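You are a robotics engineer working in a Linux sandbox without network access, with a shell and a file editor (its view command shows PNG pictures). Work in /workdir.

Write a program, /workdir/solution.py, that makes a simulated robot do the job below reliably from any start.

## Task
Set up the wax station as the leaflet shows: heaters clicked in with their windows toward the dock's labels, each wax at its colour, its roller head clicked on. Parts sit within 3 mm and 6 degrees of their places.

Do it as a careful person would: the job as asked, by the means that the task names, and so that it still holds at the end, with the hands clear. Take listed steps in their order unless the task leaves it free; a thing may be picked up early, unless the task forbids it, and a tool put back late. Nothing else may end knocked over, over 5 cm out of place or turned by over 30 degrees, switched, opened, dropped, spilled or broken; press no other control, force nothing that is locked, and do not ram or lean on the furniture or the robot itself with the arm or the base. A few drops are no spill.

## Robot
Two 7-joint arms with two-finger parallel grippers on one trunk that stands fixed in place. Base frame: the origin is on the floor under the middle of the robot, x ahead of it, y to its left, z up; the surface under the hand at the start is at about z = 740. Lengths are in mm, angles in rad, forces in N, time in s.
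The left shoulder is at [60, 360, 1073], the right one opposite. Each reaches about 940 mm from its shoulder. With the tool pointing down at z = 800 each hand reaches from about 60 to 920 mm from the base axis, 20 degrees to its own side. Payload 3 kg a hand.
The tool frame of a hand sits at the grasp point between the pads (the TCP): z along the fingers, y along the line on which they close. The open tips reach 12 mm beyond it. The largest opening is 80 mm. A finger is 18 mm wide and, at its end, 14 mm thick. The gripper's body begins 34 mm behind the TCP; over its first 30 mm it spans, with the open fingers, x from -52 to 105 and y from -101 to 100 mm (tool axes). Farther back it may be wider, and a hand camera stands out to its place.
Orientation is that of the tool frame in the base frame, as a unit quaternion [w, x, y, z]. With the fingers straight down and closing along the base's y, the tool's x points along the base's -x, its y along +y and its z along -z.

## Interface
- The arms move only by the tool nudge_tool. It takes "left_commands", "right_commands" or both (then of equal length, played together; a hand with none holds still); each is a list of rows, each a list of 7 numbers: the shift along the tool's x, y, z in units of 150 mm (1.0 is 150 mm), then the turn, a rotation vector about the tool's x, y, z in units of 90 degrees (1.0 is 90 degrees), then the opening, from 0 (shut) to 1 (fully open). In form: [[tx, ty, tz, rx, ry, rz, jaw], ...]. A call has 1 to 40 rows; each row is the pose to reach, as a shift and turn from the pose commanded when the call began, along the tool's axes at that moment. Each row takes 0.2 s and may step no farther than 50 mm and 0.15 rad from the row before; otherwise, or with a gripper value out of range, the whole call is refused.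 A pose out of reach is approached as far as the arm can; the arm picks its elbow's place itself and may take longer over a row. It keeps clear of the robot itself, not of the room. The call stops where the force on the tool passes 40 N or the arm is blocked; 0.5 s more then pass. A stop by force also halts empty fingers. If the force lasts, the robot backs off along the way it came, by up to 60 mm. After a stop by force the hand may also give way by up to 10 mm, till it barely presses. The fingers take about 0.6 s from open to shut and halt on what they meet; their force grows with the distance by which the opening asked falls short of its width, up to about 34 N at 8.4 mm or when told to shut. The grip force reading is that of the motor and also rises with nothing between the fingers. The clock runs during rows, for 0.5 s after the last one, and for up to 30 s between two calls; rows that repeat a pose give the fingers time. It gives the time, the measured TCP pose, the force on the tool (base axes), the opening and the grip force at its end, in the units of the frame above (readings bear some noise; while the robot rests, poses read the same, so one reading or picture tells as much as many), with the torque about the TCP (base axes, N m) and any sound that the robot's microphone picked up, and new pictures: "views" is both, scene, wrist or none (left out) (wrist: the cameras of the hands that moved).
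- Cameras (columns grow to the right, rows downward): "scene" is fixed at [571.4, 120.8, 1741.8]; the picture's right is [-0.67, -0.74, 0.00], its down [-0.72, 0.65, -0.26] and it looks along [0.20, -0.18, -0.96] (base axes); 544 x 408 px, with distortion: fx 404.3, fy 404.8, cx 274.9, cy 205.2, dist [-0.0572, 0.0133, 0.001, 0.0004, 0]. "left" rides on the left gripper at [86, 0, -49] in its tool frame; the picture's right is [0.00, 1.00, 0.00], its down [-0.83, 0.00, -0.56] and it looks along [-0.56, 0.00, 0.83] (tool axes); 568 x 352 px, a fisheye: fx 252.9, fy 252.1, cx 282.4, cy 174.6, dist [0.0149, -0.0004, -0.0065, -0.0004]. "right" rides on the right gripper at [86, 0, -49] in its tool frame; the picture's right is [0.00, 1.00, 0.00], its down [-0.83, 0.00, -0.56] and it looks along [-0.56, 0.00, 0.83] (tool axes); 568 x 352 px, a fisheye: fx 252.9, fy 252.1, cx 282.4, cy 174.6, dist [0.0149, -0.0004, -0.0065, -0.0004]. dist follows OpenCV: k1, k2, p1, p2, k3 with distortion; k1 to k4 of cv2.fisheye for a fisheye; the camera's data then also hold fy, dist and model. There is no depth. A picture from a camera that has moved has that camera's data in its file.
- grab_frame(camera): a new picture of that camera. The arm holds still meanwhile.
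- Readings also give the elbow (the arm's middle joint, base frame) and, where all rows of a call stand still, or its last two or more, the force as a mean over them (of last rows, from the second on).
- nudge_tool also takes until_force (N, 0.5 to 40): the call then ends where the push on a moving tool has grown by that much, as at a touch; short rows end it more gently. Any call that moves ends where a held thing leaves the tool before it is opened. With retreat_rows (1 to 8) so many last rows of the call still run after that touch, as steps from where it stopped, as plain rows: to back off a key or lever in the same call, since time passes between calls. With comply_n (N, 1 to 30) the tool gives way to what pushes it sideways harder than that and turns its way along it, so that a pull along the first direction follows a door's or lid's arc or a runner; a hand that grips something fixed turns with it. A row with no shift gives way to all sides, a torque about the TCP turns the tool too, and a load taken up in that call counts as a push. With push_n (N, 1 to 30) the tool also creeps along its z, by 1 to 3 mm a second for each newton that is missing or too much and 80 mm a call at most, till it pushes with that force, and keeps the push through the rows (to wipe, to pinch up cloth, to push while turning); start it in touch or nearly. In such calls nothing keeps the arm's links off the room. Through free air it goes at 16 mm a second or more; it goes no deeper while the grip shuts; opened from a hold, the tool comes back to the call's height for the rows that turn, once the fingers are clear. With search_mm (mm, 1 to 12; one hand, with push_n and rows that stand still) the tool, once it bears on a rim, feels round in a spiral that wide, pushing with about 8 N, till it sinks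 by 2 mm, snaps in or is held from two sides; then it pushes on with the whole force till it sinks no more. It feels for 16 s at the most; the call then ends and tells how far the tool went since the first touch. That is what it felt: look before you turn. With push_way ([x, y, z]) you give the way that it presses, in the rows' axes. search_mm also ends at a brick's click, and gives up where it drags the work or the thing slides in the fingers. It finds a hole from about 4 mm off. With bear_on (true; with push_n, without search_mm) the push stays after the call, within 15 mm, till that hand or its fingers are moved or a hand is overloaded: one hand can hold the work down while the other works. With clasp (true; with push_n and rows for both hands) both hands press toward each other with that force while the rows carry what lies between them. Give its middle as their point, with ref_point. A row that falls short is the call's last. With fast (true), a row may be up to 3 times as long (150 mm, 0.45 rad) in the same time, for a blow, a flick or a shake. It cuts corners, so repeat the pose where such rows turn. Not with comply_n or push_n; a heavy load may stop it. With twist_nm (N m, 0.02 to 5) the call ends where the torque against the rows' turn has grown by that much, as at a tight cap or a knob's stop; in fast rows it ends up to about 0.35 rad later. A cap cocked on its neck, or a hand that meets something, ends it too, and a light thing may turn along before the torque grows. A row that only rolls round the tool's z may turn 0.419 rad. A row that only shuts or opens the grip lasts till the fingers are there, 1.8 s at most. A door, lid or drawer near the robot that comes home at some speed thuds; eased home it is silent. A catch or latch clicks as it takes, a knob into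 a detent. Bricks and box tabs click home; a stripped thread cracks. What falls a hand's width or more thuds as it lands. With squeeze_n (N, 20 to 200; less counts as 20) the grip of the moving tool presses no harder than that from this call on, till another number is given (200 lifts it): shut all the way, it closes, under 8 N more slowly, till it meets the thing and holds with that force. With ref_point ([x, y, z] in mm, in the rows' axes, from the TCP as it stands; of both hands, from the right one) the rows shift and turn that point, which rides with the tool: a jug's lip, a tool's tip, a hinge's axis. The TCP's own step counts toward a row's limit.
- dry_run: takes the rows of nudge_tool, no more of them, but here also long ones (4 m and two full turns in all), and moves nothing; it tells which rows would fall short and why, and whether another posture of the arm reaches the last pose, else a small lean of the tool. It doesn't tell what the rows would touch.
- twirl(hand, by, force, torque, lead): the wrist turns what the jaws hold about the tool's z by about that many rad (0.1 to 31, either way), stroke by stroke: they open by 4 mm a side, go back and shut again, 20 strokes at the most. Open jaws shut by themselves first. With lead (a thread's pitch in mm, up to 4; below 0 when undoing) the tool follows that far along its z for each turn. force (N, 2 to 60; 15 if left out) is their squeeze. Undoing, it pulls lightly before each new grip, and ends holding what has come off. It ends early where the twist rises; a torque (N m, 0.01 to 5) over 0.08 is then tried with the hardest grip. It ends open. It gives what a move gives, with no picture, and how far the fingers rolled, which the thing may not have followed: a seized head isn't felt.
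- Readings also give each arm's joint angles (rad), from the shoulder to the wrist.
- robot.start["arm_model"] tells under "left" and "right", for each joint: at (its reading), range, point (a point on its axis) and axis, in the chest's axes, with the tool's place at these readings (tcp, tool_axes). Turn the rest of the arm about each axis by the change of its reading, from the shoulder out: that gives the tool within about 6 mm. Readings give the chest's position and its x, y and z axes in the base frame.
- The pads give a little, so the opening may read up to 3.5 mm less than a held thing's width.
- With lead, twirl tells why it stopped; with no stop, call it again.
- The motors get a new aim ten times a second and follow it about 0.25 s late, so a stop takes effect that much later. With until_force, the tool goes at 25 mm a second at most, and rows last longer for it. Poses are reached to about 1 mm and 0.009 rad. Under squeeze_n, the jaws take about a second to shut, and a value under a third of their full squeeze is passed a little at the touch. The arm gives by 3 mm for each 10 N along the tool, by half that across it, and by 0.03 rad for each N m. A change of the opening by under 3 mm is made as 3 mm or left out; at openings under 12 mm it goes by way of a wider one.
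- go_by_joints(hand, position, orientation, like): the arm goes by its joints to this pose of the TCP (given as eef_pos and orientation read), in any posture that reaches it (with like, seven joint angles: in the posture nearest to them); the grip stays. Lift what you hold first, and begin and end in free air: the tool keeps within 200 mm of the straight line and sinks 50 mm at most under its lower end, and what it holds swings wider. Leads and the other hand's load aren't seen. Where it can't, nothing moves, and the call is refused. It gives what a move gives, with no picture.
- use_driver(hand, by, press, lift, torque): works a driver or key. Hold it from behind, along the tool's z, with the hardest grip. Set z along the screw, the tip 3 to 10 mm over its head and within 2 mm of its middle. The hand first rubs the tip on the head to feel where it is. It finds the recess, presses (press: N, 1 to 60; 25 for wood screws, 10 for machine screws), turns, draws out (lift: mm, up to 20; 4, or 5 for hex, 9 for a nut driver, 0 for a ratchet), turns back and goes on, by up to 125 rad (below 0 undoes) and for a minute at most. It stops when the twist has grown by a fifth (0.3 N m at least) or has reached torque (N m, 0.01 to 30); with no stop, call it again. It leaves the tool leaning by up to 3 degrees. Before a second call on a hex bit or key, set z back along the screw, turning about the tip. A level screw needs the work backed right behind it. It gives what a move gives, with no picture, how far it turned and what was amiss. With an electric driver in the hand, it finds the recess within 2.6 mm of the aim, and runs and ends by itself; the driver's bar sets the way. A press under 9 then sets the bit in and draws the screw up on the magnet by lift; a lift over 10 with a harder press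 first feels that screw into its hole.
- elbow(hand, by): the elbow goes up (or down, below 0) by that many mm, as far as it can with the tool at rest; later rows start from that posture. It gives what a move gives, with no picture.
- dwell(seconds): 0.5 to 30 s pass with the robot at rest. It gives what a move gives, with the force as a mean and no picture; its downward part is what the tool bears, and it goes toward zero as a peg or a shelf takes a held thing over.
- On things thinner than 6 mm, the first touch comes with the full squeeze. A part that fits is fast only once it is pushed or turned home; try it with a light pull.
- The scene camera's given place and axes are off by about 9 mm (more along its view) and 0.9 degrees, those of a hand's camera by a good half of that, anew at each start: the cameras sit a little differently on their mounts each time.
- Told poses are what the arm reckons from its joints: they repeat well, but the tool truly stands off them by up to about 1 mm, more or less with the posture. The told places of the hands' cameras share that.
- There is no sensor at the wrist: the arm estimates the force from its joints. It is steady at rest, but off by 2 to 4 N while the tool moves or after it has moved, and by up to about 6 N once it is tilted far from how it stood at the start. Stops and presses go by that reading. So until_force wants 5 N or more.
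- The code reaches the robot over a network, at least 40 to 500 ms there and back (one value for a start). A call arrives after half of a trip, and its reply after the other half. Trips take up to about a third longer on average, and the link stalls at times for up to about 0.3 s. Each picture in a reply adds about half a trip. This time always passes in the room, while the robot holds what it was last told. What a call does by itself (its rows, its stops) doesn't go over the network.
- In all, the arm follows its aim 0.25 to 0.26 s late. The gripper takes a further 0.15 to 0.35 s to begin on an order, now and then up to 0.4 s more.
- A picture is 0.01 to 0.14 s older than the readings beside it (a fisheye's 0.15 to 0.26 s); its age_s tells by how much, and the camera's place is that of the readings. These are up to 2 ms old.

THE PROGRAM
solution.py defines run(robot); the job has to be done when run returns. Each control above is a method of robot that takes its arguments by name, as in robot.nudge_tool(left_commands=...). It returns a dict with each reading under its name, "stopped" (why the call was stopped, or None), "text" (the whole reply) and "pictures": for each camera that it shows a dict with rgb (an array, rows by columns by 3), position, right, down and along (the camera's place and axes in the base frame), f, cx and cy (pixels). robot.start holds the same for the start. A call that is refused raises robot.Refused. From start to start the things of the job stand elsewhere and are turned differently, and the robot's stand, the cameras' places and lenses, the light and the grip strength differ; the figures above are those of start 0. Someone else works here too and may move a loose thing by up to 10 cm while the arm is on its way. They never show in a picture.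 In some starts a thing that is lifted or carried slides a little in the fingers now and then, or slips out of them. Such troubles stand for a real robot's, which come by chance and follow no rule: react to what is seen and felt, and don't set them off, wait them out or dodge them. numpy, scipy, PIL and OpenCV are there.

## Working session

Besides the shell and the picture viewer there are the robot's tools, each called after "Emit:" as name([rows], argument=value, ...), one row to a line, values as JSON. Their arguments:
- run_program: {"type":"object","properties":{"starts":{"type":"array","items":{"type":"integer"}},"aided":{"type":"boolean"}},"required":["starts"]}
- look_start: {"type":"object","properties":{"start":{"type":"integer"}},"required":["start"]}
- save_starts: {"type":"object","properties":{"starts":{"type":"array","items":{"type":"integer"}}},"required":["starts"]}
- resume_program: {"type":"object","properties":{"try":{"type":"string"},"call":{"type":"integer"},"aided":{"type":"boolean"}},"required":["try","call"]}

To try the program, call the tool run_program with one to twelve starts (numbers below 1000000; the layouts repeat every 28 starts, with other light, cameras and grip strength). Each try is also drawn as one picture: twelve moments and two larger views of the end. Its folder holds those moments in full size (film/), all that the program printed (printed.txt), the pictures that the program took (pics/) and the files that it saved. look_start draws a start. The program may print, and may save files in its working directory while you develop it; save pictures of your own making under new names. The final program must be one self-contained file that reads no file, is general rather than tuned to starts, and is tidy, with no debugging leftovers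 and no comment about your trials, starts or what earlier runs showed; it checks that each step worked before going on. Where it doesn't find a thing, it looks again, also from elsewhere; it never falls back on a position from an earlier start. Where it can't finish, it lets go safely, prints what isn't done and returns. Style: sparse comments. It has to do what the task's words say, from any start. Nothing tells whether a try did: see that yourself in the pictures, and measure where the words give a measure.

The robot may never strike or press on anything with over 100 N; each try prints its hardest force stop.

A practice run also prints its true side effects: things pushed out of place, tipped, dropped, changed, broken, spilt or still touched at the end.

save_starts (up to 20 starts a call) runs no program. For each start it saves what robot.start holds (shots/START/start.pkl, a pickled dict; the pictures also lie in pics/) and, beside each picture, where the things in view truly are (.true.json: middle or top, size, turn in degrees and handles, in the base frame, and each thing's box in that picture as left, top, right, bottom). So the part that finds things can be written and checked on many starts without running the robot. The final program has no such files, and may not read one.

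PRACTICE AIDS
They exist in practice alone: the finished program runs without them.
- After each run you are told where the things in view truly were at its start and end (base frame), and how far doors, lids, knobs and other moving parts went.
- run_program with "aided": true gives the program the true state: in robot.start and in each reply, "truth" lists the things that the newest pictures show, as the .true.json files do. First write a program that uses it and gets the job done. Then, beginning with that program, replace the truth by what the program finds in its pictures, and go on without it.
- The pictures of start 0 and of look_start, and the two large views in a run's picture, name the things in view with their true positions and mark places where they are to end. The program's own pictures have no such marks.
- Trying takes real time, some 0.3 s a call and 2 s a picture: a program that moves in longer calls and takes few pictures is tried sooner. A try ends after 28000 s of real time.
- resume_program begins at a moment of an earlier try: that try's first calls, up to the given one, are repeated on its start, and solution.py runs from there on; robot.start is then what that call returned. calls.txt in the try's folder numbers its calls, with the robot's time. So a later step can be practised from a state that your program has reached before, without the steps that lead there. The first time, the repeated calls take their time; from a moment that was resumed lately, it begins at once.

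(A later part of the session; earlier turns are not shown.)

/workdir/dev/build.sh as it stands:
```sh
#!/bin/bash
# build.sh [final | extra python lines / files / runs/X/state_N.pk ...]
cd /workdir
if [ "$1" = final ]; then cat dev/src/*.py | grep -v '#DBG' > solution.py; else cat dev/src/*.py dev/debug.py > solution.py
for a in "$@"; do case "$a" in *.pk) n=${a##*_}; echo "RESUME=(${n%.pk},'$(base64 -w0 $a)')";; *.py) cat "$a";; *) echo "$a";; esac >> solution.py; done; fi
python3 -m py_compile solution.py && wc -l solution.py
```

Emit:
run_program(starts=[414,415,416,417,418,419,420,421,422,423])

```text
start 414: the program ran to its end; ended at 857 s after 473 calls; force stops 0; side effects: none; picture: runs/035_start414/film.png
truly, at the start (base frame, mm): wax heater dock middle [849.0, -18.0, 766.0], turned -89.0 degrees; honey wax cartridge middle [769.0, -338.0, 806.0], turned 51.0 degrees; clear roller cover middle [728.0, 90.0, 772.0], turned -85.0 degrees; rose wax cartridge middle [853.0, -280.0, 806.0], turned -85.0 degrees; clear roller cover middle [723.0, -1.0, 772.0], turned 156.0 degrees; aloe wax cartridge middle [703.0, -343.0, 806.0], turned 118.0 degrees; clear roller cover middle [757.0, -120.0, 772.0], turned -88.0 degrees; after wax oil bottle middle [667.0, -181.0, 804.0], turned -89.0 degrees; roll-on heater middle [666.0, 234.0, 798.0], turned -81.0 degrees; yellow roller head middle [649.0, 19.0, 762.0], turned -84.0 degrees; roll-on heater middle [756.0, 224.0, 798.0], turned -94.0 degrees; pink roller head middle [650.0, -71.0, 762.0], turned -97.0 degrees; roll-on heater middle [846.0, 237.0, 798.0], turned -86.0 degrees; green roller head middle [648.0, 109.0, 762.0], turned -89.0 degrees; wax station board middle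 [764.0, -19.0, 744.0], turned -89.0 degrees; scrap tray middle [885.0, -425.0, 752.0], turned -90.0 degrees
truly, at the end (base frame, mm): wax heater dock middle [850.0, -18.0, 766.0], turned -89.0 degrees; honey wax cartridge middle [853.0, 87.0, 832.0], turned 91.0 degrees; clear roller cover middle [853.0, 87.0, 890.0], turned -89.0 degrees; rose wax cartridge middle [854.0, 12.0, 832.0], turned -89.0 degrees; clear roller cover middle [854.0, 12.0, 890.0], turned 91.0 degrees; aloe wax cartridge middle [855.0, -63.0, 832.0], turned -89.0 degrees; clear roller cover middle [855.0, -62.0, 890.0], turned -89.0 degrees; after wax oil bottle middle [857.0, -133.0, 822.0], turned 91.0 degrees; roll-on heater middle [855.0, -63.0, 816.0], turned -89.0 degrees; yellow roller head middle [853.0, 87.0, 896.0], turned -89.0 degrees; roll-on heater middle [853.0, 87.0, 816.0], turned -89.0 degrees; pink roller head middle [854.0, 12.0, 896.0], turned -88.0 degrees; roll-on heater middle [854.0, 12.0, 816.0], turned -89.0 degrees; green roller head middle [855.0, -63.0, 896.0], turned -89.0 degrees; scrap tray middle [885.0, -425.0, 752.0], turned -90.0 degrees

start 415: the program ran to its end; ended at 898 s after 499 calls; force stops 0; side effects: none; picture: runs/035_start415/film.png
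truly, at the start (base frame, mm): wax heater dock middle [855.0, 20.0, 766.0], turned -90.0 degrees; honey wax cartridge middle [731.0, -275.0, 806.0], turned 75.0 degrees; clear roller cover middle [735.0, 130.0, 772.0], turned -86.0 degrees; rose wax cartridge middle [855.0, -242.0, 806.0], turned -86.0 degrees; clear roller cover middle [734.0, 4.0, 772.0], turned -160.0 degrees; aloe wax cartridge middle [675.0, -230.0, 806.0], turned -81.0 degrees; clear roller cover middle [735.0, -70.0, 772.0], turned -83.0 degrees; after wax oil bottle middle [670.0, -140.0, 804.0], turned -90.0 degrees; roll-on heater middle [675.0, 275.0, 798.0], turned -82.0 degrees; yellow roller head middle [655.0, 60.0, 762.0], turned -85.0 degrees; roll-on heater middle [765.0, 263.0, 798.0], turned -95.0 degrees; pink roller head middle [655.0, -30.0, 762.0], turned -98.0 degrees; roll-on heater middle [855.0, 275.0, 798.0], turned -87.0 degrees; green roller head middle [655.0, 150.0, 762.0], turned -90.0 degrees; wax station board middle [770.0, 20.0, 744.0], turned -90.0 degrees; scrap tray middle [885.0, -375.0, 752.0], turned -90.0 degrees
truly, at the end (base frame, mm): wax heater dock middle [855.0, 20.0, 766.0], turned -90.0 degrees; honey wax cartridge middle [860.0, 125.0, 832.0], turned 90.0 degrees; clear roller cover middle [861.0, 126.0, 890.0], turned -90.0 degrees; rose wax cartridge middle [860.0, 50.0, 832.0], turned -90.0 degrees; clear roller cover middle [861.0, 51.0, 890.0], turned -90.0 degrees; aloe wax cartridge middle [860.0, -25.0, 832.0], turned -89.0 degrees; clear roller cover middle [860.0, -25.0, 890.0], turned -89.0 degrees; after wax oil bottle middle [860.0, -95.0, 822.0], turned 90.0 degrees; roll-on heater middle [860.0, -25.0, 816.0], turned -89.0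 degrees; yellow roller head middle [860.0, 125.0, 896.0], turned -90.0 degrees; roll-on heater middle [860.0, 125.0, 816.0], turned -90.0 degrees; pink roller head middle [860.0, 50.0, 896.0], turned -91.0 degrees; roll-on heater middle [860.0, 50.0, 816.0], turned -90.0 degrees; green roller head middle [860.0, -25.0, 896.0], turned -89.0 degrees; scrap tray middle [885.0, -375.0, 752.0], turned -90.0 degrees

start 416: the program ran to its end; ended at 958 s after 470 calls; force stops 0; side effects: none; picture: runs/035_start416/film.png
truly, at the start (base frame, mm): wax heater dock middle [854.0, -17.0, 766.0], turned -91.0 degrees; honey wax cartridge middle [777.0, -285.0, 806.0], turned -59.0 degrees; clear roller cover middle [736.0, 94.0, 772.0], turned -87.0 degrees; rose wax cartridge middle [850.0, -279.0, 806.0], turned -87.0 degrees; clear roller cover middle [734.0, -6.0, 772.0], turned -94.0 degrees; aloe wax cartridge middle [642.0, -412.0, 752.0], turned 151.0 degrees; clear roller cover middle [748.0, -81.0, 772.0], turned -173.0 degrees; after wax oil bottle middle [666.0, -175.0, 804.0], turned -91.0 degrees; roll-on heater middle [678.0, 240.0, 798.0], turned -83.0 degrees; yellow roller head middle [655.0, 26.0, 762.0], turned -86.0 degrees; roll-on heater middle [768.0, 227.0, 798.0], turned -96.0 degrees; pink roller head middle [653.0, -64.0, 762.0], turned -99.0 degrees; roll-on heater middle [858.0, 238.0, 798.0], turned -88.0 degrees; green roller head middle [656.0, 116.0, 762.0], turned -91.0 degrees; wax station board middle [769.0, -16.0, 744.0], turned -91.0 degrees
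truly, at the end (base frame, mm): wax heater dock middle [854.0, -17.0, 766.0], turned -91.0 degrees; honey wax cartridge middle [861.0, 87.0, 832.0], turned -91.0 degrees; clear roller cover middle [861.0, 88.0, 890.0], turned -91.0 degrees; rose wax cartridge middle [859.0, 13.0, 832.0], turned -91.0 degrees; clear roller cover middle [860.0, 14.0, 890.0], turned -91.0 degrees; aloe wax cartridge middle [858.0, -62.0, 832.0], turned -91.0 degrees; clear roller cover middle [858.0, -63.0, 890.0], turned -91.0 degrees; after wax oil bottle middle [857.0, -133.0, 822.0], turned 89.0 degrees; roll-on heater middle [858.0, -62.0, 816.0], turned -91.0 degrees; yellow roller head middle [861.0, 87.0, 896.0], turned -90.0 degrees; roll-on heater middle [861.0, 87.0, 816.0], turned -91.0 degrees; pink roller head middle [860.0, 13.0, 896.0], turned -91.0 degrees; roll-on heater middle [860.0, 13.0, 816.0], turned -91.0 degrees; green roller head middle [858.0, -62.0, 896.0], turned -91.0 degrees; scrap tray middle [885.0, -425.0, 752.0], turned -90.0 degrees

start 417: the program ran to its end; ended at 793 s after 475 calls; force stops 0; side effects: none; picture: runs/035_start417/film.png
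truly, at the start (base frame, mm): wax heater dock middle [855.0, 20.0, 766.0], turned -90.0 degrees; honey wax cartridge middle [670.0, -300.0, 806.0], turned 82.0 degrees; clear roller cover middle [735.0, 130.0, 772.0], turned -86.0 degrees; rose wax cartridge middle [855.0, -242.0, 806.0], turned -86.0 degrees; clear roller cover middle [759.0, 50.0, 772.0], turned 146.0 degrees; aloe wax cartridge middle [749.0, -256.0, 806.0], turned 136.0 degrees; clear roller cover middle [735.0, -70.0, 772.0], turned -83.0 degrees; after wax oil bottle middle [670.0, -140.0, 804.0], turned -90.0 degrees; roll-on heater middle [675.0, 275.0, 798.0], turned -82.0 degrees; yellow roller head middle [655.0, 60.0, 762.0], turned -85.0 degrees; roll-on heater middle [765.0, 263.0, 798.0], turned -95.0 degrees; pink roller head middle [655.0, -30.0, 762.0], turned -98.0 degrees; roll-on heater middle [855.0, 275.0, 798.0], turned -87.0 degrees; green roller head middle [655.0, 150.0, 762.0], turned -90.0 degrees; wax station board middle [770.0, 20.0, 744.0], turned -90.0 degrees
truly, at the end (base frame, mm): wax heater dock middle [855.0, 20.0, 766.0], turned -90.0 degrees; honey wax cartridge middle [860.0, 125.0, 832.0], turned 90.0 degrees; clear roller cover middle [860.0, 125.0, 890.0], turned -90.0 degrees; rose wax cartridge middle [860.0, 50.0, 832.0], turned -91.0 degrees; clear roller cover middle [860.0, 50.0, 890.0], turned 89.0 degrees; aloe wax cartridge middle [860.0, -25.0, 832.0], turned -90.0 degrees; clear roller cover middle [859.0, -26.0, 890.0], turned -90.0 degrees; after wax oil bottle middle [860.0, -96.0, 822.0], turned -90.0 degrees; roll-on heater middle [860.0, -25.0, 816.0], turned -90.0 degrees; yellow roller head middle [860.0, 125.0, 896.0], turned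 -90.0 degrees; roll-on heater middle [860.0, 125.0, 816.0], turned -90.0 degrees; pink roller head middle [860.0, 50.0, 896.0], turned -90.0 degrees; roll-on heater middle [860.0, 50.0, 816.0], turned -91.0 degrees; green roller head middle [860.0, -25.0, 896.0], turned -91.0 degrees; scrap tray middle [885.0, -375.0, 752.0], turned -90.0 degrees

start 418: the program ran to its end; ended at 770 s after 436 calls; force stops 0; side effects: none; picture: runs/035_start418/film.png
truly, at the start (base frame, mm): wax heater dock middle [853.0, 16.0, 766.0], turned -90.0 degrees; honey wax cartridge middle [763.0, -234.0, 806.0], turned -96.0 degrees; clear roller cover middle [733.0, 126.0, 772.0], turned -86.0 degrees; rose wax cartridge middle [853.0, -246.0, 806.0], turned -86.0 degrees; clear roller cover middle [733.0, 26.0, 772.0], turned -93.0 degrees; aloe wax cartridge middle [654.0, -296.0, 806.0], turned -141.0 degrees; clear roller cover middle [757.0, -75.0, 772.0], turned 7.0 degrees; after wax oil bottle middle [668.0, -144.0, 804.0], turned -90.0 degrees; roll-on heater middle [673.0, 271.0, 798.0], turned -82.0 degrees; yellow roller head middle [653.0, 56.0, 762.0], turned -85.0 degrees; roll-on heater middle [763.0, 259.0, 798.0], turned -95.0 degrees; pink roller head middle [653.0, -34.0, 762.0], turned -98.0 degrees; roll-on heater middle [853.0, 271.0, 798.0], turned -87.0 degrees; green roller head middle [653.0, 146.0, 762.0], turned -90.0 degrees; wax station board middle [768.0, 16.0, 744.0], turned -90.0 degrees
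truly, at the end (base frame, mm): wax heater dock middle [853.0, 16.0, 766.0], turned -90.0 degrees; honey wax cartridge middle [858.0, 121.0, 832.0], turned -91.0 degrees; clear roller cover middle [859.0, 47.0, 890.0], turned -90.0 degrees; rose wax cartridge middle [858.0, 46.0, 832.0], turned -90.0 degrees; clear roller cover middle [858.0, 121.0, 890.0], turned -91.0 degrees; aloe wax cartridge middle [858.0, -29.0, 832.0], turned -91.0 degrees; clear roller cover middle [858.0, -28.0, 890.0], turned 90.0 degrees; after wax oil bottle middle [858.0, -99.0, 822.0], turned 91.0 degrees; roll-on heater middle [858.0, -29.0, 816.0], turned -91.0 degrees; yellow roller head middle [858.0, 121.0, 896.0], turned -91.0 degrees; roll-on heater middle [858.0, 121.0, 816.0], turned -90.0 degrees; pink roller head middle [858.0, 47.0, 896.0], turned -90.0 degrees; roll-on heater middle [858.0, 46.0, 816.0], turned -90.0 degrees; green roller head middle [858.0, -29.0, 896.0], turned -90.0 degrees; scrap tray middle [885.0, -375.0, 752.0], turned -90.0 degrees

start 419: the program ran to its end; ended at 832 s after 445 calls; force stops 0; side effects: none; picture: runs/035_start419/film.png
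truly, at the start (base frame, mm): wax heater dock middle [855.0, 20.0, 766.0], turned -90.0 degrees; honey wax cartridge middle [765.0, -295.0, 806.0], turned -15.0 degrees; clear roller cover middle [735.0, 130.0, 772.0], turned -86.0 degrees; rose wax cartridge middle [855.0, -242.0, 806.0], turned -86.0 degrees; clear roller cover middle [719.0, -2.0, 772.0], turned 168.0 degrees; aloe wax cartridge middle [698.0, -245.0, 806.0], turned 112.0 degrees; clear roller cover middle [735.0, -70.0, 772.0], turned -83.0 degrees; after wax oil bottle middle [670.0, -140.0, 804.0], turned -90.0 degrees; roll-on heater middle [675.0, 275.0, 798.0], turned -82.0 degrees; yellow roller head middle [655.0, 60.0, 762.0], turned -85.0 degrees; roll-on heater middle [765.0, 263.0, 798.0], turned -95.0 degrees; pink roller head middle [655.0, -30.0, 762.0], turned -98.0 degrees; roll-on heater middle [855.0, 275.0, 798.0], turned -87.0 degrees; green roller head middle [655.0, 150.0, 762.0], turned -90.0 degrees
truly, at the end (base frame, mm): wax heater dock middle [855.0, 20.0, 766.0], turned -90.0 degrees; honey wax cartridge middle [860.0, 125.0, 832.0], turned -90.0 degrees; clear roller cover middle [860.0, 126.0, 890.0], turned -90.0 degrees; rose wax cartridge middle [860.0, 50.0, 832.0], turned -91.0 degrees; clear roller cover middle [861.0, 51.0, 890.0], turned -91.0 degrees; aloe wax cartridge middle [860.0, -25.0, 832.0], turned 90.0 degrees; clear roller cover middle [860.0, -25.0, 890.0], turned 90.0 degrees; after wax oil bottle middle [860.0, -95.0, 822.0], turned -90.0 degrees; roll-on heater middle [860.0, -25.0, 816.0], turned -90.0 degrees; yellow roller head middle [860.0, 125.0, 896.0], turned -91.0 degrees; roll-on heater middle [860.0, 125.0, 816.0], turned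 -90.0 degrees; pink roller head middle [860.0, 50.0, 896.0], turned -91.0 degrees; roll-on heater middle [860.0, 50.0, 816.0], turned -90.0 degrees; green roller head middle [860.0, -25.0, 896.0], turned -90.0 degrees; scrap tray middle [885.0, -375.0, 752.0], turned -90.0 degrees

start 420: the program ran to its end; ended at 792 s after 432 calls; force stops 0; side effects: none; picture: runs/035_start420/film.png
truly, at the start (base frame, mm): wax heater dock middle [853.0, -26.0, 766.0], turned -90.0 degrees; honey wax cartridge middle [785.0, -313.0, 806.0], turned -58.0 degrees; clear roller cover middle [733.0, 84.0, 772.0], turned -86.0 degrees; rose wax cartridge middle [854.0, -288.0, 806.0], turned -86.0 degrees; clear roller cover middle [733.0, -16.0, 772.0], turned -93.0 degrees; aloe wax cartridge middle [698.0, -422.0, 752.0], turned -173.0 degrees; clear roller cover middle [716.0, -98.0, 772.0], turned -154.0 degrees; after wax oil bottle middle [668.0, -186.0, 804.0], turned -90.0 degrees; roll-on heater middle [673.0, 229.0, 798.0], turned -82.0 degrees; yellow roller head middle [653.0, 14.0, 762.0], turned -85.0 degrees; roll-on heater middle [763.0, 217.0, 798.0], turned -95.0 degrees; pink roller head middle [653.0, -76.0, 762.0], turned -98.0 degrees; roll-on heater middle [853.0, 229.0, 798.0], turned -87.0 degrees; green roller head middle [653.0, 104.0, 762.0], turned -90.0 degrees
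truly, at the end (base frame, mm): wax heater dock middle [853.0, -26.0, 766.0], turned -90.0 degrees; honey wax cartridge middle [858.0, 78.0, 832.0], turned -90.0 degrees; clear roller cover middle [858.0, 79.0, 890.0], turned -90.0 degrees; rose wax cartridge middle [858.0, 4.0, 832.0], turned -90.0 degrees; clear roller cover middle [858.0, -71.0, 890.0], turned -89.0 degrees; aloe wax cartridge middle [858.0, -71.0, 832.0], turned -90.0 degrees; clear roller cover middle [859.0, 5.0, 890.0], turned -90.0 degrees; after wax oil bottle middle [859.0, -141.0, 822.0], turned 90.0 degrees; roll-on heater middle [859.0, -71.0, 816.0], turned -90.0 degrees; yellow roller head middle [858.0, 78.0, 896.0], turned -90.0 degrees; roll-on heater middle [858.0, 79.0, 816.0], turned -90.0 degrees; pink roller head middle [859.0, 4.0, 896.0], turned -89.0 degrees; roll-on heater middle [858.0, 4.0, 816.0], turned -90.0 degrees; green roller head middle [858.0, -71.0, 896.0], turned -90.0 degrees; scrap tray middle [885.0, -425.0, 752.0], turned -90.0 degrees

start 421: the program ran to its end; ended at 896 s after 472 calls; force stops 0; side effects: none; picture: runs/035_start421/film.png
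truly, at the start (base frame, mm): wax heater dock middle [842.0, 72.0, 766.0], turned -90.0 degrees; honey wax cartridge middle [720.0, -224.0, 806.0], turned -120.0 degrees; clear roller cover middle [722.0, 182.0, 772.0], turned -86.0 degrees; rose wax cartridge middle [842.0, -190.0, 806.0], turned -86.0 degrees; clear roller cover middle [706.0, 119.0, 772.0], turned 178.0 degrees; aloe wax cartridge middle [654.0, -246.0, 806.0], turned -26.0 degrees; clear roller cover middle [753.0, -5.0, 772.0], turned -106.0 degrees; after wax oil bottle middle [657.0, -88.0, 804.0], turned -90.0 degrees; roll-on heater middle [662.0, 327.0, 798.0], turned -82.0 degrees; yellow roller head middle [642.0, 112.0, 762.0], turned -85.0 degrees; roll-on heater middle [752.0, 315.0, 798.0], turned -95.0 degrees; pink roller head middle [642.0, 22.0, 762.0], turned -98.0 degrees; roll-on heater middle [842.0, 327.0, 798.0], turned -87.0 degrees; green roller head middle [642.0, 202.0, 762.0], turned -90.0 degrees; wax station board middle [757.0, 72.0, 744.0], turned -90.0 degrees
truly, at the end (base frame, mm): wax heater dock middle [842.0, 72.0, 766.0], turned -90.0 degrees; honey wax cartridge middle [847.0, 177.0, 832.0], turned -91.0 degrees; clear roller cover middle [846.0, 102.0, 890.0], turned -90.0 degrees; rose wax cartridge middle [846.0, 102.0, 832.0], turned -90.0 degrees; clear roller cover middle [847.0, 177.0, 890.0], turned 89.0 degrees; aloe wax cartridge middle [846.0, 28.0, 832.0], turned 91.0 degrees; clear roller cover middle [846.0, 28.0, 890.0], turned -90.0 degrees; after wax oil bottle middle [846.0, -43.0, 822.0], turned -90.0 degrees; roll-on heater middle [847.0, 27.0, 816.0], turned -89.0 degrees; yellow roller head middle [847.0, 177.0, 896.0],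 turned -91.0 degrees; roll-on heater middle [847.0, 177.0, 816.0], turned -91.0 degrees; pink roller head middle [846.0, 102.0, 896.0], turned -90.0 degrees; roll-on heater middle [847.0, 102.0, 816.0], turned -90.0 degrees; green roller head middle [846.0, 28.0, 896.0], turned -90.0 degrees; scrap tray middle [885.0, -325.0, 752.0], turned -90.0 degrees

start 422: the program ran to its end; ended at 806 s after 457 calls; force stops 0; side effects: none; picture: runs/035_start422/film.png
truly, at the start (base frame, mm): wax heater dock middle [855.0, -3.0, 766.0], turned -89.0 degrees; honey wax cartridge middle [741.0, -281.0, 806.0], turned 91.0 degrees; clear roller cover middle [733.0, 105.0, 772.0], turned -85.0 degrees; rose wax cartridge middle [861.0, -265.0, 806.0], turned -85.0 degrees; clear roller cover middle [738.0, -31.0, 772.0], turned -149.0 degrees; aloe wax cartridge middle [667.0, -283.0, 806.0], turned 35.0 degrees; clear roller cover middle [753.0, -103.0, 772.0], turned -96.0 degrees; after wax oil bottle middle [674.0, -166.0, 804.0], turned -89.0 degrees; roll-on heater middle [670.0, 249.0, 798.0], turned -81.0 degrees; yellow roller head middle [654.0, 33.0, 762.0], turned -84.0 degrees; roll-on heater middle [760.0, 238.0, 798.0], turned -94.0 degrees; pink roller head middle [656.0, -57.0, 762.0], turned -97.0 degrees; roll-on heater middle [850.0, 252.0, 798.0], turned -86.0 degrees; green roller head middle [653.0, 123.0, 762.0], turned -89.0 degrees; wax station board middle [770.0, -4.0, 744.0], turned -89.0 degrees; scrap tray middle [885.0, -425.0, 752.0], turned -90.0 degrees
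truly, at the end (base frame, mm): wax heater dock middle [855.0, -3.0, 766.0], turned -89.0 degrees; honey wax cartridge middle [858.0, 102.0, 832.0], turned -89.0 degrees; clear roller cover middle [857.0, 103.0, 890.0], turned -90.0 degrees; rose wax cartridge middle [859.0, 28.0, 832.0], turned -89.0 degrees; clear roller cover middle [860.0, 28.0, 890.0], turned -89.0 degrees; aloe wax cartridge middle [861.0, -48.0, 832.0], turned -89.0 degrees; clear roller cover middle [861.0, -48.0, 890.0], turned 91.0 degrees; after wax oil bottle middle [863.0, -118.0, 822.0], turned 91.0 degrees; roll-on heater middle [861.0, -48.0, 816.0], turned -89.0 degrees; yellow roller head middle [858.0, 102.0, 896.0], turned -90.0 degrees; roll-on heater middle [858.0, 102.0, 816.0], turned -89.0 degrees; pink roller head middle [859.0, 28.0, 896.0], turned -88.0 degrees; roll-on heater middle [860.0, 27.0, 816.0], turned -89.0 degrees; green roller head middle [861.0, -48.0, 896.0], turned -90.0 degrees; scrap tray middle [885.0, -425.0, 752.0], turned -90.0 degrees

start 423: the program ran to its end; ended at 854 s after 470 calls; force stops 0; side effects: none; picture: runs/035_start423/film.png
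truly, at the start (base frame, mm): wax heater dock middle [853.0, 18.0, 766.0], turned -92.0 degrees; honey wax cartridge middle [775.0, -288.0, 806.0], turned -102.0 degrees; clear roller cover middle [736.0, 131.0, 772.0], turned -88.0 degrees; rose wax cartridge middle [846.0, -244.0, 806.0], turned -88.0 degrees; clear roller cover middle [756.0, 57.0, 772.0], turned 118.0 degrees; aloe wax cartridge middle [616.0, -368.0, 752.0], turned -29.0 degrees; clear roller cover middle [739.0, -41.0, 772.0], turned -179.0 degrees; after wax oil bottle middle [664.0, -137.0, 804.0], turned -92.0 degrees; roll-on heater middle [680.0, 277.0, 798.0], turned -84.0 degrees; yellow roller head middle [654.0, 63.0, 762.0], turned -87.0 degrees; roll-on heater middle [770.0, 263.0, 798.0], turned -97.0 degrees; pink roller head middle [652.0, -27.0, 762.0], turned -100.0 degrees; roll-on heater middle [860.0, 272.0, 798.0], turned -89.0 degrees; green roller head middle [657.0, 153.0, 762.0], turned -92.0 degrees; wax station board middle [768.0, 20.0, 744.0], turned -92.0 degrees
truly, at the end (base frame, mm): wax heater dock middle [853.0, 18.0, 766.0], turned -92.0 degrees; honey wax cartridge middle [861.0, 122.0, 832.0], turned -91.0 degrees; clear roller cover middle [859.0, 48.0, 890.0], turned -92.0 degrees; rose wax cartridge middle [859.0, 47.0, 832.0], turned -92.0 degrees; clear roller cover middle [857.0, -28.0, 890.0], turned 89.0 degrees; aloe wax cartridge middle [857.0, -27.0, 832.0], turned 89.0 degrees; clear roller cover middle [861.0, 122.0, 890.0], turned -92.0 degrees; after wax oil bottle middle [855.0, -97.0, 822.0], turned -91.0 degrees; roll-on heater middle [857.0, -28.0, 816.0], turned -91.0 degrees; yellow roller head middle [861.0, 122.0, 896.0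], turned -91.0 degrees; roll-on heater middle [861.0, 122.0, 816.0], turned -92.0 degrees; pink roller head middle [859.0, 47.0, 896.0], turned -92.0 degrees; roll-on heater middle [859.0, 47.0, 816.0], turned -92.0 degrees; green roller head middle [857.0, -28.0, 896.0], turned -92.0 degrees; scrap tray middle [885.0, -375.0, 752.0], turned -90.0 degrees
```

```bash
cd /workdir; for d in runs/035_*; do echo "$d $(cat $d/printed.txt | head -3)"; grep -h "SETBACK\|NOTE\|UNSEEN\|doubt\|dry run" $d/fine.txt | cut -c1-130; grep -h "lowered" $d/fine.txt | wc -l; done; grep -h "clings?" runs/035*/fine.txt | tr '\n' ' '; grep -h "seat seen" runs/035*/fine.txt runs/032*/fine.txt | awk '{print $3}' | sort -n | head -12 | tr '\n' ' '; df -h /workdir | tail -1
```

```text
runs/035_start414 
      doubt cover -1.00 0.45
SETBACK things aren't where they were
      doubt oil bottle 0.26 0.15
13
runs/035_start415 
      doubt yellow roller head 0.28 0.15
SETBACK things aren't where they were
  in hand cover 0.42 0.50 0.52 UNSEEN
13
runs/035_start416 
      doubt rose wax 0.29 0.24
SETBACK the aloe wax slipped out
      doubt oil bottle 0.27 0.21
      doubt oil bottle 0.28 0.16
      doubt oil bottle -0.12 0.22
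13
runs/035_start417 
      doubt oil bottle 0.25 0.25
16
runs/035_start418 
      doubt oil bottle 0.12 0.10
      doubt oil bottle -0.11 0.24
13
runs/035_start419 
      doubt oil bottle 0.22 0.24
13
runs/035_start420 
      doubt pink roller head 0.26 0.11
      doubt oil bottle 0.29 0.21
13
runs/035_start421 
      doubt cover -0.99 0.38
SETBACK things aren't where they were
      doubt oil bottle 0.13 0.26
      doubt oil bottle -0.11 0.38
13
runs/035_start422 
      doubt oil bottle 0.29 0.29
      doubt cover 0.30 0.13
      doubt oil bottle 0.27 0.21
      doubt cover -0.99 0.15
SETBACK things aren't where they were
      doubt oil bottle -0.08 0.31
13
runs/035_start423 
      doubt oil bottle 0.24 0.25
      doubt oil bottle -0.13 0.38
      doubt oil bottle 0.23 0.24
13
  clings? 0.50 rests 0.95   clings? 0.17 rests 0.72   clings? 0.26 rests 0.57   clings? 0.30 rests 0.73   clings? 0.21 rests 0.85   clings? 0.25 rests 0.73   clings? 0.26 rests 0.87   clings? 0.13 rests 0.87   clings? 0.39 rests 0.92   clings? 0.34 rests 0.86   clings? 0.18 rests 0.93   clings? 0.25 rests 0.91 0.30 0.35 0.57 0.60 0.63 0.63 0.64 0.64 0.65 0.65 0.65 0.66 /dev/vda        252G   11G   71G  14% /
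```

```bash
cd /workdir; cat dev/drops.py; cat dev/ev; for d in runs/02[3678]_* runs/03[25]_*; do n=$(grep -c "^SETBACK.*slipped out$" $d/fine.txt 2>/dev/null); [ "$n" != 0 ] && echo -n "${d##*start}:$n "; done
```

```text
_send = Arm.send; _dropped = set(); _rng = np.random.default_rng(); DROP = 0.45
def _dropping(self, path, **o):
    if self.load and not o and len(path) >= 6 and id(self.load) not in _dropped:
        _dropped.add(id(self.load))
        if _rng.random() < DROP:
            k = _rng.integers(2, len(path) - 1); rows = self.rows(path[:k + 2])
            for r in rows[k - 1:]: r[6] = float(min(1, (self.opening + 8) / 80))
            self.take(self.robot.nudge_tool(**{self.name + '_commands': rows}, views='none'))
            part, self.load = self.load, None
            part.pose, part.found = self.tool @ self.held, False
            log('  DROPPED', part.name, k, len(path), (path[k] @ self.held)[:3, 3])
            raise Slip('the %s slipped out' % part.name)
    return _send(self, path, **o)
Arm.send = _dropping
#!/bin/bash
# ev RUN [width]: drops, searches, setbacks and the plans that followed them
/workdir/dev/lg $1 400 | grep -v '^    ' | awk '/^=====/{h=$0; on=0; next} /^plan/{p=$0; next} /DROPPED|SETBACK|NOTE/{on=1; if(h){print h; h=""}} on&&/before grip/&&p{print p; p=""} on&&/DROPPED|SETBACK|search|NOTE|UNSEEN|SLID/{print}' | grep -v "slipped out$" | sed 's/roller //; s/SETBACK/!!/; s/outside a move //; s/to bring a .*//; s/\.[0-9]\([] ]\)/\1/g; s/\.\([] ]\)/\1/g; s/true-me/err/' | awk '!s[substr($0,1,40)]++ || /^(==|!!| DROP)/' | uniq | cut -c1-${2:-130}
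357:2 362:1 365:1 369:3 370:1 378:1 383:2 391:6 395:4 408:1 409:1 416:1 
```

```bash
cd /workdir; dev/build.sh dev/drops.py
```

```text
2099 solution.py
```

Emit:
run_program(starts=[0,1,4,7,10,12,14,16], aided=true)

```text
start 0: the program ran to its end; ended at 1391 s after 855 calls; force stops 0; side effects: none; picture: runs/036_start0/film.png
truly, at the start (base frame, mm): wax heater dock middle [853.0, -26.0, 766.0], turned -90.0 degrees; honey wax cartridge middle [785.0, -313.0, 806.0], turned -58.0 degrees; clear roller cover middle [733.0, 84.0, 772.0], turned -86.0 degrees; rose wax cartridge middle [854.0, -288.0, 806.0], turned -86.0 degrees; clear roller cover middle [733.0, -16.0, 772.0], turned -93.0 degrees; aloe wax cartridge middle [698.0, -422.0, 752.0], turned -173.0 degrees; clear roller cover middle [716.0, -98.0, 772.0], turned -154.0 degrees; after wax oil bottle middle [668.0, -186.0, 804.0], turned -90.0 degrees; roll-on heater middle [673.0, 229.0, 798.0], turned -82.0 degrees; yellow roller head middle [653.0, 14.0, 762.0], turned -85.0 degrees; roll-on heater middle [763.0, 217.0, 798.0], turned -95.0 degrees; pink roller head middle [653.0, -76.0, 762.0], turned -98.0 degrees; roll-on heater middle [853.0, 229.0, 798.0], turned -87.0 degrees; green roller head middle [653.0, 104.0, 762.0], turned -90.0 degrees; scrap tray middle [885.0, -425.0, 752.0], turned -90.0 degrees; wax station board middle [768.0, -26.0, 744.0], turned -90.0 degrees
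truly, at the end (base frame, mm): wax heater dock middle [854.0, -26.0, 766.0], turned -90.0 degrees; honey wax cartridge middle [858.0, 79.0, 832.0], turned -90.0 degrees; clear roller cover middle [859.0, 5.0, 890.0], turned 90.0 degrees; rose wax cartridge middle [859.0, 4.0, 832.0], turned -90.0 degrees; clear roller cover middle [859.0, -70.0, 890.0], turned -90.0 degrees; aloe wax cartridge middle [859.0, -71.0, 832.0], turned -90.0 degrees; clear roller cover middle [858.0, 80.0, 890.0], turned 90.0 degrees; after wax oil bottle middle [858.0, -141.0, 822.0], turned 90.0 degrees; roll-on heater middle [859.0, -71.0, 816.0], turned -89.0 degrees; yellow roller head middle [858.0, 79.0, 896.0], turned -90.0 degrees; roll-on heater middle [859.0, 79.0, 816.0], turned -90.0 degrees; pink roller head middle [859.0, 4.0, 896.0], turned -90.0 degrees; roll-on heater middle [859.0, 4.0, 816.0], turned -90.0 degrees; green roller head middle [859.0, -71.0, 896.0], turned -90.0 degrees; scrap tray middle [885.0, -425.0, 752.0], turned -90.0 degrees

start 1: the program ran to its end; ended at 1812 s after 975 calls; force stops 0; side effects: wx oil on the floor; picture: runs/036_start1/film.png
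truly, at the start (base frame, mm): wax heater dock middle [842.0, 72.0, 766.0], turned -90.0 degrees; honey wax cartridge middle [720.0, -224.0, 806.0], turned -120.0 degrees; clear roller cover middle [722.0, 182.0, 772.0], turned -86.0 degrees; rose wax cartridge middle [842.0, -190.0, 806.0], turned -86.0 degrees; clear roller cover middle [706.0, 119.0, 772.0], turned 178.0 degrees; aloe wax cartridge middle [654.0, -246.0, 806.0], turned -26.0 degrees; clear roller cover middle [753.0, -5.0, 772.0], turned -106.0 degrees; after wax oil bottle middle [657.0, -88.0, 804.0], turned -90.0 degrees; roll-on heater middle [662.0, 327.0, 798.0], turned -82.0 degrees; yellow roller head middle [642.0, 112.0, 762.0], turned -85.0 degrees; roll-on heater middle [752.0, 315.0, 798.0], turned -95.0 degrees; pink roller head middle [642.0, 22.0, 762.0], turned -98.0 degrees; roll-on heater middle [842.0, 327.0, 798.0], turned -87.0 degrees; green roller head middle [642.0, 202.0, 762.0], turned -90.0 degrees; wax station board middle [757.0, 72.0, 744.0], turned -90.0 degrees; scrap tray middle [885.0, -325.0, 752.0], turned -90.0 degrees
truly, at the end (base frame, mm): wax heater dock middle [842.0, 72.0, 766.0], turned -90.0 degrees; honey wax cartridge middle [847.0, 177.0, 832.0], turned 90.0 degrees; clear roller cover middle [847.0, 102.0, 890.0], turned -90.0 degrees; rose wax cartridge middle [847.0, 102.0, 832.0], turned -90.0 degrees; clear roller cover middle [846.0, 27.0, 890.0], turned -90.0 degrees; aloe wax cartridge middle [847.0, 27.0, 832.0], turned 90.0 degrees; clear roller cover middle [846.0, 178.0, 890.0], turned -90.0 degrees; after wax oil bottle middle [285.0, -30.0, 17.0], turned -55.0 degrees; roll-on heater middle [847.0, 27.0, 816.0], turned -90.0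 degrees; yellow roller head middle [847.0, 177.0, 896.0], turned -90.0 degrees; roll-on heater middle [847.0, 177.0, 816.0], turned -90.0 degrees; pink roller head middle [846.0, 102.0, 896.0], turned -90.0 degrees; roll-on heater middle [847.0, 102.0, 816.0], turned -90.0 degrees; green roller head middle [847.0, 27.0, 896.0], turned -91.0 degrees; scrap tray middle [885.0, -325.0, 752.0], turned -90.0 degrees
Not done: the bottle at the blue label isn't in place.

start 4: the program ran to its end; ended at 1186 s after 638 calls; force stops 0; side effects: none; picture: runs/036_start4/film.png
truly, at the start (base frame, mm): wax heater dock middle [855.0, 20.0, 766.0], turned -90.0 degrees; honey wax cartridge middle [722.0, -375.0, 752.0], turned 143.0 degrees; clear roller cover middle [735.0, 130.0, 772.0], turned -86.0 degrees; rose wax cartridge middle [855.0, -242.0, 806.0], turned -86.0 degrees; clear roller cover middle [720.0, 44.0, 772.0], turned 131.0 degrees; aloe wax cartridge middle [697.0, -273.0, 806.0], turned -150.0 degrees; clear roller cover middle [751.0, -42.0, 772.0], turned 83.0 degrees; after wax oil bottle middle [670.0, -140.0, 804.0], turned -90.0 degrees; roll-on heater middle [675.0, 275.0, 798.0], turned -82.0 degrees; yellow roller head middle [655.0, 60.0, 762.0], turned -85.0 degrees; roll-on heater middle [765.0, 263.0, 798.0], turned -95.0 degrees; pink roller head middle [655.0, -30.0, 762.0], turned -98.0 degrees; roll-on heater middle [855.0, 275.0, 798.0], turned -87.0 degrees; green roller head middle [655.0, 150.0, 762.0], turned -90.0 degrees; wax station board middle [770.0, 20.0, 744.0], turned -90.0 degrees
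truly, at the end (base frame, mm): wax heater dock middle [855.0, 20.0, 766.0], turned -90.0 degrees; honey wax cartridge middle [860.0, 125.0, 832.0], turned -90.0 degrees; clear roller cover middle [860.0, 125.0, 890.0], turned -90.0 degrees; rose wax cartridge middle [860.0, 49.0, 832.0], turned -90.0 degrees; clear roller cover middle [859.0, 50.0, 890.0], turned 90.0 degrees; aloe wax cartridge middle [860.0, -25.0, 832.0], turned -91.0 degrees; clear roller cover middle [860.0, -24.0, 890.0], turned 89.0 degrees; after wax oil bottle middle [860.0, -95.0, 822.0], turned -90.0 degrees; roll-on heater middle [860.0, -25.0, 816.0], turned -90.0 degrees; yellow roller head middle [860.0, 125.0, 896.0], turned -90.0 degrees; roll-on heater middle [860.0, 125.0, 816.0], turned -90.0 degrees; pink roller head middle [860.0, 49.0, 896.0], turned -90.0 degrees; roll-on heater middle [860.0, 50.0, 816.0], turned -90.0 degrees; green roller head middle [860.0, -25.0, 896.0], turned -90.0 degrees; scrap tray middle [885.0, -375.0, 752.0], turned -90.0 degrees

start 7: the program ran to its end; ended at 1656 s after 915 calls; force stops 0; side effects: none; picture: runs/036_start7/film.png
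truly, at the start (base frame, mm): wax heater dock middle [855.0, 20.0, 766.0], turned -90.0 degrees; honey wax cartridge middle [717.0, -233.0, 806.0], turned 57.0 degrees; clear roller cover middle [735.0, 130.0, 772.0], turned -86.0 degrees; rose wax cartridge middle [855.0, -242.0, 806.0], turned -86.0 degrees; clear roller cover middle [718.0, 7.0, 772.0], turned 13.0 degrees; aloe wax cartridge middle [660.0, -367.0, 752.0], turned -28.0 degrees; clear roller cover middle [740.0, -78.0, 772.0], turned 2.0 degrees; after wax oil bottle middle [670.0, -140.0, 804.0], turned -90.0 degrees; roll-on heater middle [675.0, 275.0, 798.0], turned -82.0 degrees; yellow roller head middle [655.0, 60.0, 762.0], turned -85.0 degrees; roll-on heater middle [765.0, 263.0, 798.0], turned -95.0 degrees; pink roller head middle [655.0, -30.0, 762.0], turned -98.0 degrees; roll-on heater middle [855.0, 275.0, 798.0], turned -87.0 degrees; green roller head middle [655.0, 150.0, 762.0], turned -90.0 degrees; wax station board middle [770.0, 20.0, 744.0], turned -90.0 degrees
truly, at the end (base frame, mm): wax heater dock middle [855.0, 20.0, 766.0], turned -90.0 degrees; honey wax cartridge middle [860.0, 125.0, 832.0], turned 90.0 degrees; clear roller cover middle [859.0, -25.0, 890.0], turned 90.0 degrees; rose wax cartridge middle [860.0, 50.0, 832.0], turned -90.0 degrees; clear roller cover middle [860.0, 125.0, 890.0], turned -90.0 degrees; aloe wax cartridge middle [860.0, -25.0, 832.0], turned 90.0 degrees; clear roller cover middle [860.0, 51.0, 890.0], turned -90.0 degrees; after wax oil bottle middle [860.0, -96.0, 822.0], turned 56.0 degrees; roll-on heater middle [860.0, 50.0, 816.0], turned -90.0 degrees; yellow roller head middle [860.0, 125.0, 896.0], turned -90.0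 degrees; roll-on heater middle [860.0, 125.0, 816.0], turned -90.0 degrees; pink roller head middle [860.0, 50.0, 896.0], turned -90.0 degrees; roll-on heater middle [860.0, -25.0, 816.0], turned -90.0 degrees; green roller head middle [860.0, -25.0, 896.0], turned -90.0 degrees; scrap tray middle [885.0, -375.0, 752.0], turned -90.0 degrees

start 10: the program ran to its end; ended at 2481 s after 1459 calls; force stops 0; side effects: none; picture: runs/036_start10/film.png
truly, at the start (base frame, mm): wax heater dock middle [855.0, 20.0, 766.0], turned -90.0 degrees; honey wax cartridge middle [711.0, -291.0, 806.0], turned 178.0 degrees; clear roller cover middle [735.0, 130.0, 772.0], turned -86.0 degrees; rose wax cartridge middle [855.0, -242.0, 806.0], turned -86.0 degrees; clear roller cover middle [735.0, 30.0, 772.0], turned -93.0 degrees; aloe wax cartridge middle [675.0, -230.0, 806.0], turned -81.0 degrees; clear roller cover middle [735.0, -70.0, 772.0], turned -83.0 degrees; after wax oil bottle middle [670.0, -140.0, 804.0], turned -90.0 degrees; roll-on heater middle [675.0, 275.0, 798.0], turned -82.0 degrees; yellow roller head middle [655.0, 60.0, 762.0], turned -85.0 degrees; roll-on heater middle [765.0, 263.0, 798.0], turned -95.0 degrees; pink roller head middle [655.0, -30.0, 762.0], turned -98.0 degrees; roll-on heater middle [855.0, 275.0, 798.0], turned -87.0 degrees; green roller head middle [655.0, 150.0, 762.0], turned -90.0 degrees; wax station board middle [770.0, 20.0, 744.0], turned -90.0 degrees
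truly, at the end (base frame, mm): wax heater dock middle [855.0, 20.0, 766.0], turned -90.0 degrees; honey wax cartridge middle [860.0, 125.0, 832.0], turned -90.0 degrees; clear roller cover middle [860.0, -25.0, 890.0], turned 90.0 degrees; rose wax cartridge middle [855.0, -242.0, 806.0], turned -86.0 degrees; clear roller cover middle [756.0, -16.0, 763.0], turned -93.0 degrees; aloe wax cartridge middle [860.0, -25.0, 832.0], turned -90.0 degrees; clear roller cover middle [744.0, -236.0, 763.0], turned -161.0 degrees; after wax oil bottle middle [860.0, -95.0, 822.0], turned 47.0 degrees; roll-on heater middle [860.0, 125.0, 816.0], turned -90.0 degrees; yellow roller head middle [682.0, 158.0, 758.0], turned -60.0 degrees; roll-on heater middle [860.0, -25.0, 816.0], turned -90.0 degrees; pink roller head middle [655.0, -30.0, 762.0], turned -98.0 degrees; roll-on heater middle [920.0, 247.0, 766.0], turned -91.0 degrees; green roller head middle [860.0, -25.0, 896.0], turned -90.0 degrees; scrap tray middle [885.0, -375.0, 752.0], turned -90.0 degrees
Not done: the heater at the pink label isn't in place.
Not done: the wax at the pink label isn't in place.
Not done: the head at the yellow label isn't in place.
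Not done: the head at the pink label isn't in place.
Not done: the cover at the yellow label isn't in place.
Not done: the cover at the pink label isn't in place.

start 12: the program ran to its end; ended at 2210 s after 1320 calls; force stops 1, the hardest at 40 N; side effects: none; picture: runs/036_start12/film.png
truly, at the start (base frame, mm): wax heater dock middle [855.0, 20.0, 766.0], turned -90.0 degrees; honey wax cartridge middle [659.0, -291.0, 806.0], turned 57.0 degrees; clear roller cover middle [735.0, 130.0, 772.0], turned -86.0 degrees; rose wax cartridge middle [855.0, -242.0, 806.0], turned -86.0 degrees; clear roller cover middle [735.0, 30.0, 772.0], turned -93.0 degrees; aloe wax cartridge middle [755.0, -287.0, 806.0], turned -11.0 degrees; clear roller cover middle [710.0, -74.0, 772.0], turned -95.0 degrees; after wax oil bottle middle [670.0, -140.0, 804.0], turned -90.0 degrees; roll-on heater middle [675.0, 275.0, 798.0], turned -82.0 degrees; yellow roller head middle [655.0, 60.0, 762.0], turned -85.0 degrees; roll-on heater middle [765.0, 263.0, 798.0], turned -95.0 degrees; pink roller head middle [655.0, -30.0, 762.0], turned -98.0 degrees; roll-on heater middle [855.0, 275.0, 798.0], turned -87.0 degrees; green roller head middle [655.0, 150.0, 762.0], turned -90.0 degrees; wax station board middle [770.0, 20.0, 744.0], turned -90.0 degrees; scrap tray middle [885.0, -375.0, 752.0], turned -90.0 degrees
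truly, at the end (base frame, mm): wax heater dock middle [855.0, 20.0, 766.0], turned -90.0 degrees; honey wax cartridge middle [860.0, 125.0, 832.0], turned 90.0 degrees; clear roller cover middle [860.0, 126.0, 890.0], turned -90.0 degrees; rose wax cartridge middle [860.0, 50.0, 832.0], turned -90.0 degrees; clear roller cover middle [859.0, 50.0, 890.0], turned -90.0 degrees; aloe wax cartridge middle [860.0, -25.0, 832.0], turned -90.0 degrees; clear roller cover middle [710.0, -74.0, 772.0], turned -94.0 degrees; after wax oil bottle middle [860.0, -94.0, 822.0], turned -90.0 degrees; roll-on heater middle [860.0, -25.0, 816.0], turned -90.0 degrees; yellow roller head middle [860.0, 125.0, 896.0], turned -90.0 degrees; roll-on heater middle [860.0, 50.0, 816.0], turned -90.0 degrees; pink roller head middle [860.0, 50.0, 896.0], turned -90.0 degrees; roll-on heater middle [860.0, 125.0, 816.0], turned -90.0 degrees; green roller head middle [759.0, -249.0, 758.0], turned 150.0 degrees; scrap tray middle [885.0, -375.0, 752.0], turned -90.0 degrees
Not done: the head at the green label isn't in place.
Not done: the cover at the green label isn't in place.

start 14: the program ran to its end; ended at 1851 s after 999 calls; force stops 0; side effects: none; picture: runs/036_start14/film.png
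truly, at the start (base frame, mm): wax heater dock middle [855.0, 20.0, 766.0], turned -90.0 degrees; honey wax cartridge middle [772.0, -276.0, 806.0], turned -24.0 degrees; clear roller cover middle [735.0, 130.0, 772.0], turned -86.0 degrees; rose wax cartridge middle [855.0, -242.0, 806.0], turned -86.0 degrees; clear roller cover middle [735.0, 30.0, 772.0], turned -93.0 degrees; aloe wax cartridge middle [692.0, -296.0, 806.0], turned 139.0 degrees; clear roller cover middle [735.0, -70.0, 772.0], turned -83.0 degrees; after wax oil bottle middle [670.0, -140.0, 804.0], turned -90.0 degrees; roll-on heater middle [675.0, 275.0, 798.0], turned -82.0 degrees; yellow roller head middle [655.0, 60.0, 762.0], turned -85.0 degrees; roll-on heater middle [765.0, 263.0, 798.0], turned -95.0 degrees; pink roller head middle [655.0, -30.0, 762.0], turned -98.0 degrees; roll-on heater middle [855.0, 275.0, 798.0], turned -87.0 degrees; green roller head middle [655.0, 150.0, 762.0], turned -90.0 degrees; wax station board middle [770.0, 20.0, 744.0], turned -90.0 degrees
truly, at the end (base frame, mm): wax heater dock middle [855.0, 20.0, 766.0], turned -90.0 degrees; honey wax cartridge middle [860.0, 125.0, 832.0], turned 89.0 degrees; clear roller cover middle [860.0, 125.0, 890.0], turned -91.0 degrees; rose wax cartridge middle [860.0, 50.0, 832.0], turned -91.0 degrees; clear roller cover middle [860.0, -25.0, 890.0], turned 90.0 degrees; aloe wax cartridge middle [860.0, -25.0, 832.0], turned -90.0 degrees; clear roller cover middle [859.0, 50.0, 890.0], turned -91.0 degrees; after wax oil bottle middle [860.0, -95.0, 822.0], turned 94.0 degrees; roll-on heater middle [860.0, -25.0, 816.0], turned -90.0 degrees; yellow roller head middle [860.0, 125.0, 896.0], turned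 90.0 degrees; roll-on heater middle [860.0, 50.0, 816.0], turned -91.0 degrees; pink roller head middle [860.0, 50.0, 896.0], turned -91.0 degrees; roll-on heater middle [860.0, 125.0, 816.0], turned -90.0 degrees; green roller head middle [860.0, -25.0, 896.0], turned 90.0 degrees; scrap tray middle [885.0, -375.0, 752.0], turned -90.0 degrees

start 16: the program ran to its end; ended at 1809 s after 1050 calls; force stops 0; side effects: none; picture: runs/036_start16/film.png
truly, at the start (base frame, mm): wax heater dock middle [855.0, 20.0, 766.0], turned -90.0 degrees; honey wax cartridge middle [765.0, -267.0, 806.0], turned -87.0 degrees; clear roller cover middle [735.0, 130.0, 772.0], turned -86.0 degrees; rose wax cartridge middle [855.0, -242.0, 806.0], turned -86.0 degrees; clear roller cover middle [735.0, 30.0, 772.0], turned -93.0 degrees; aloe wax cartridge middle [696.0, -233.0, 806.0], turned 115.0 degrees; clear roller cover middle [735.0, -70.0, 772.0], turned -83.0 degrees; after wax oil bottle middle [670.0, -140.0, 804.0], turned -90.0 degrees; roll-on heater middle [675.0, 275.0, 798.0], turned -82.0 degrees; yellow roller head middle [655.0, 60.0, 762.0], turned -85.0 degrees; roll-on heater middle [765.0, 263.0, 798.0], turned -95.0 degrees; pink roller head middle [655.0, -30.0, 762.0], turned -98.0 degrees; roll-on heater middle [855.0, 275.0, 798.0], turned -87.0 degrees; green roller head middle [655.0, 150.0, 762.0], turned -90.0 degrees; wax station board middle [770.0, 20.0, 744.0], turned -90.0 degrees
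truly, at the end (base frame, mm): wax heater dock middle [855.0, 20.0, 766.0], turned -90.0 degrees; honey wax cartridge middle [860.0, 125.0, 832.0], turned -90.0 degrees; clear roller cover middle [859.0, -25.0, 890.0], turned 90.0 degrees; rose wax cartridge middle [860.0, 50.0, 832.0], turned -90.0 degrees; clear roller cover middle [860.0, 126.0, 890.0], turned -90.0 degrees; aloe wax cartridge middle [860.0, -25.0, 832.0], turned 91.0 degrees; clear roller cover middle [861.0, 50.0, 890.0], turned -90.0 degrees; after wax oil bottle middle [860.0, -95.0, 822.0], turned -89.0 degrees; roll-on heater middle [860.0, -25.0, 816.0], turned -89.0 degrees; yellow roller head middle [860.0, 125.0, 896.0], turned -90.0 degrees; roll-on heater middle [860.0, 50.0, 816.0], turned -90.0 degrees; pink roller head middle [860.0, 50.0, 896.0], turned -91.0 degrees; roll-on heater middle [860.0, 125.0, 816.0], turned -90.0 degrees; green roller head middle [860.0, -25.0, 896.0], turned -90.0 degrees; scrap tray middle [885.0, -375.0, 752.0], turned -90.0 degrees
```

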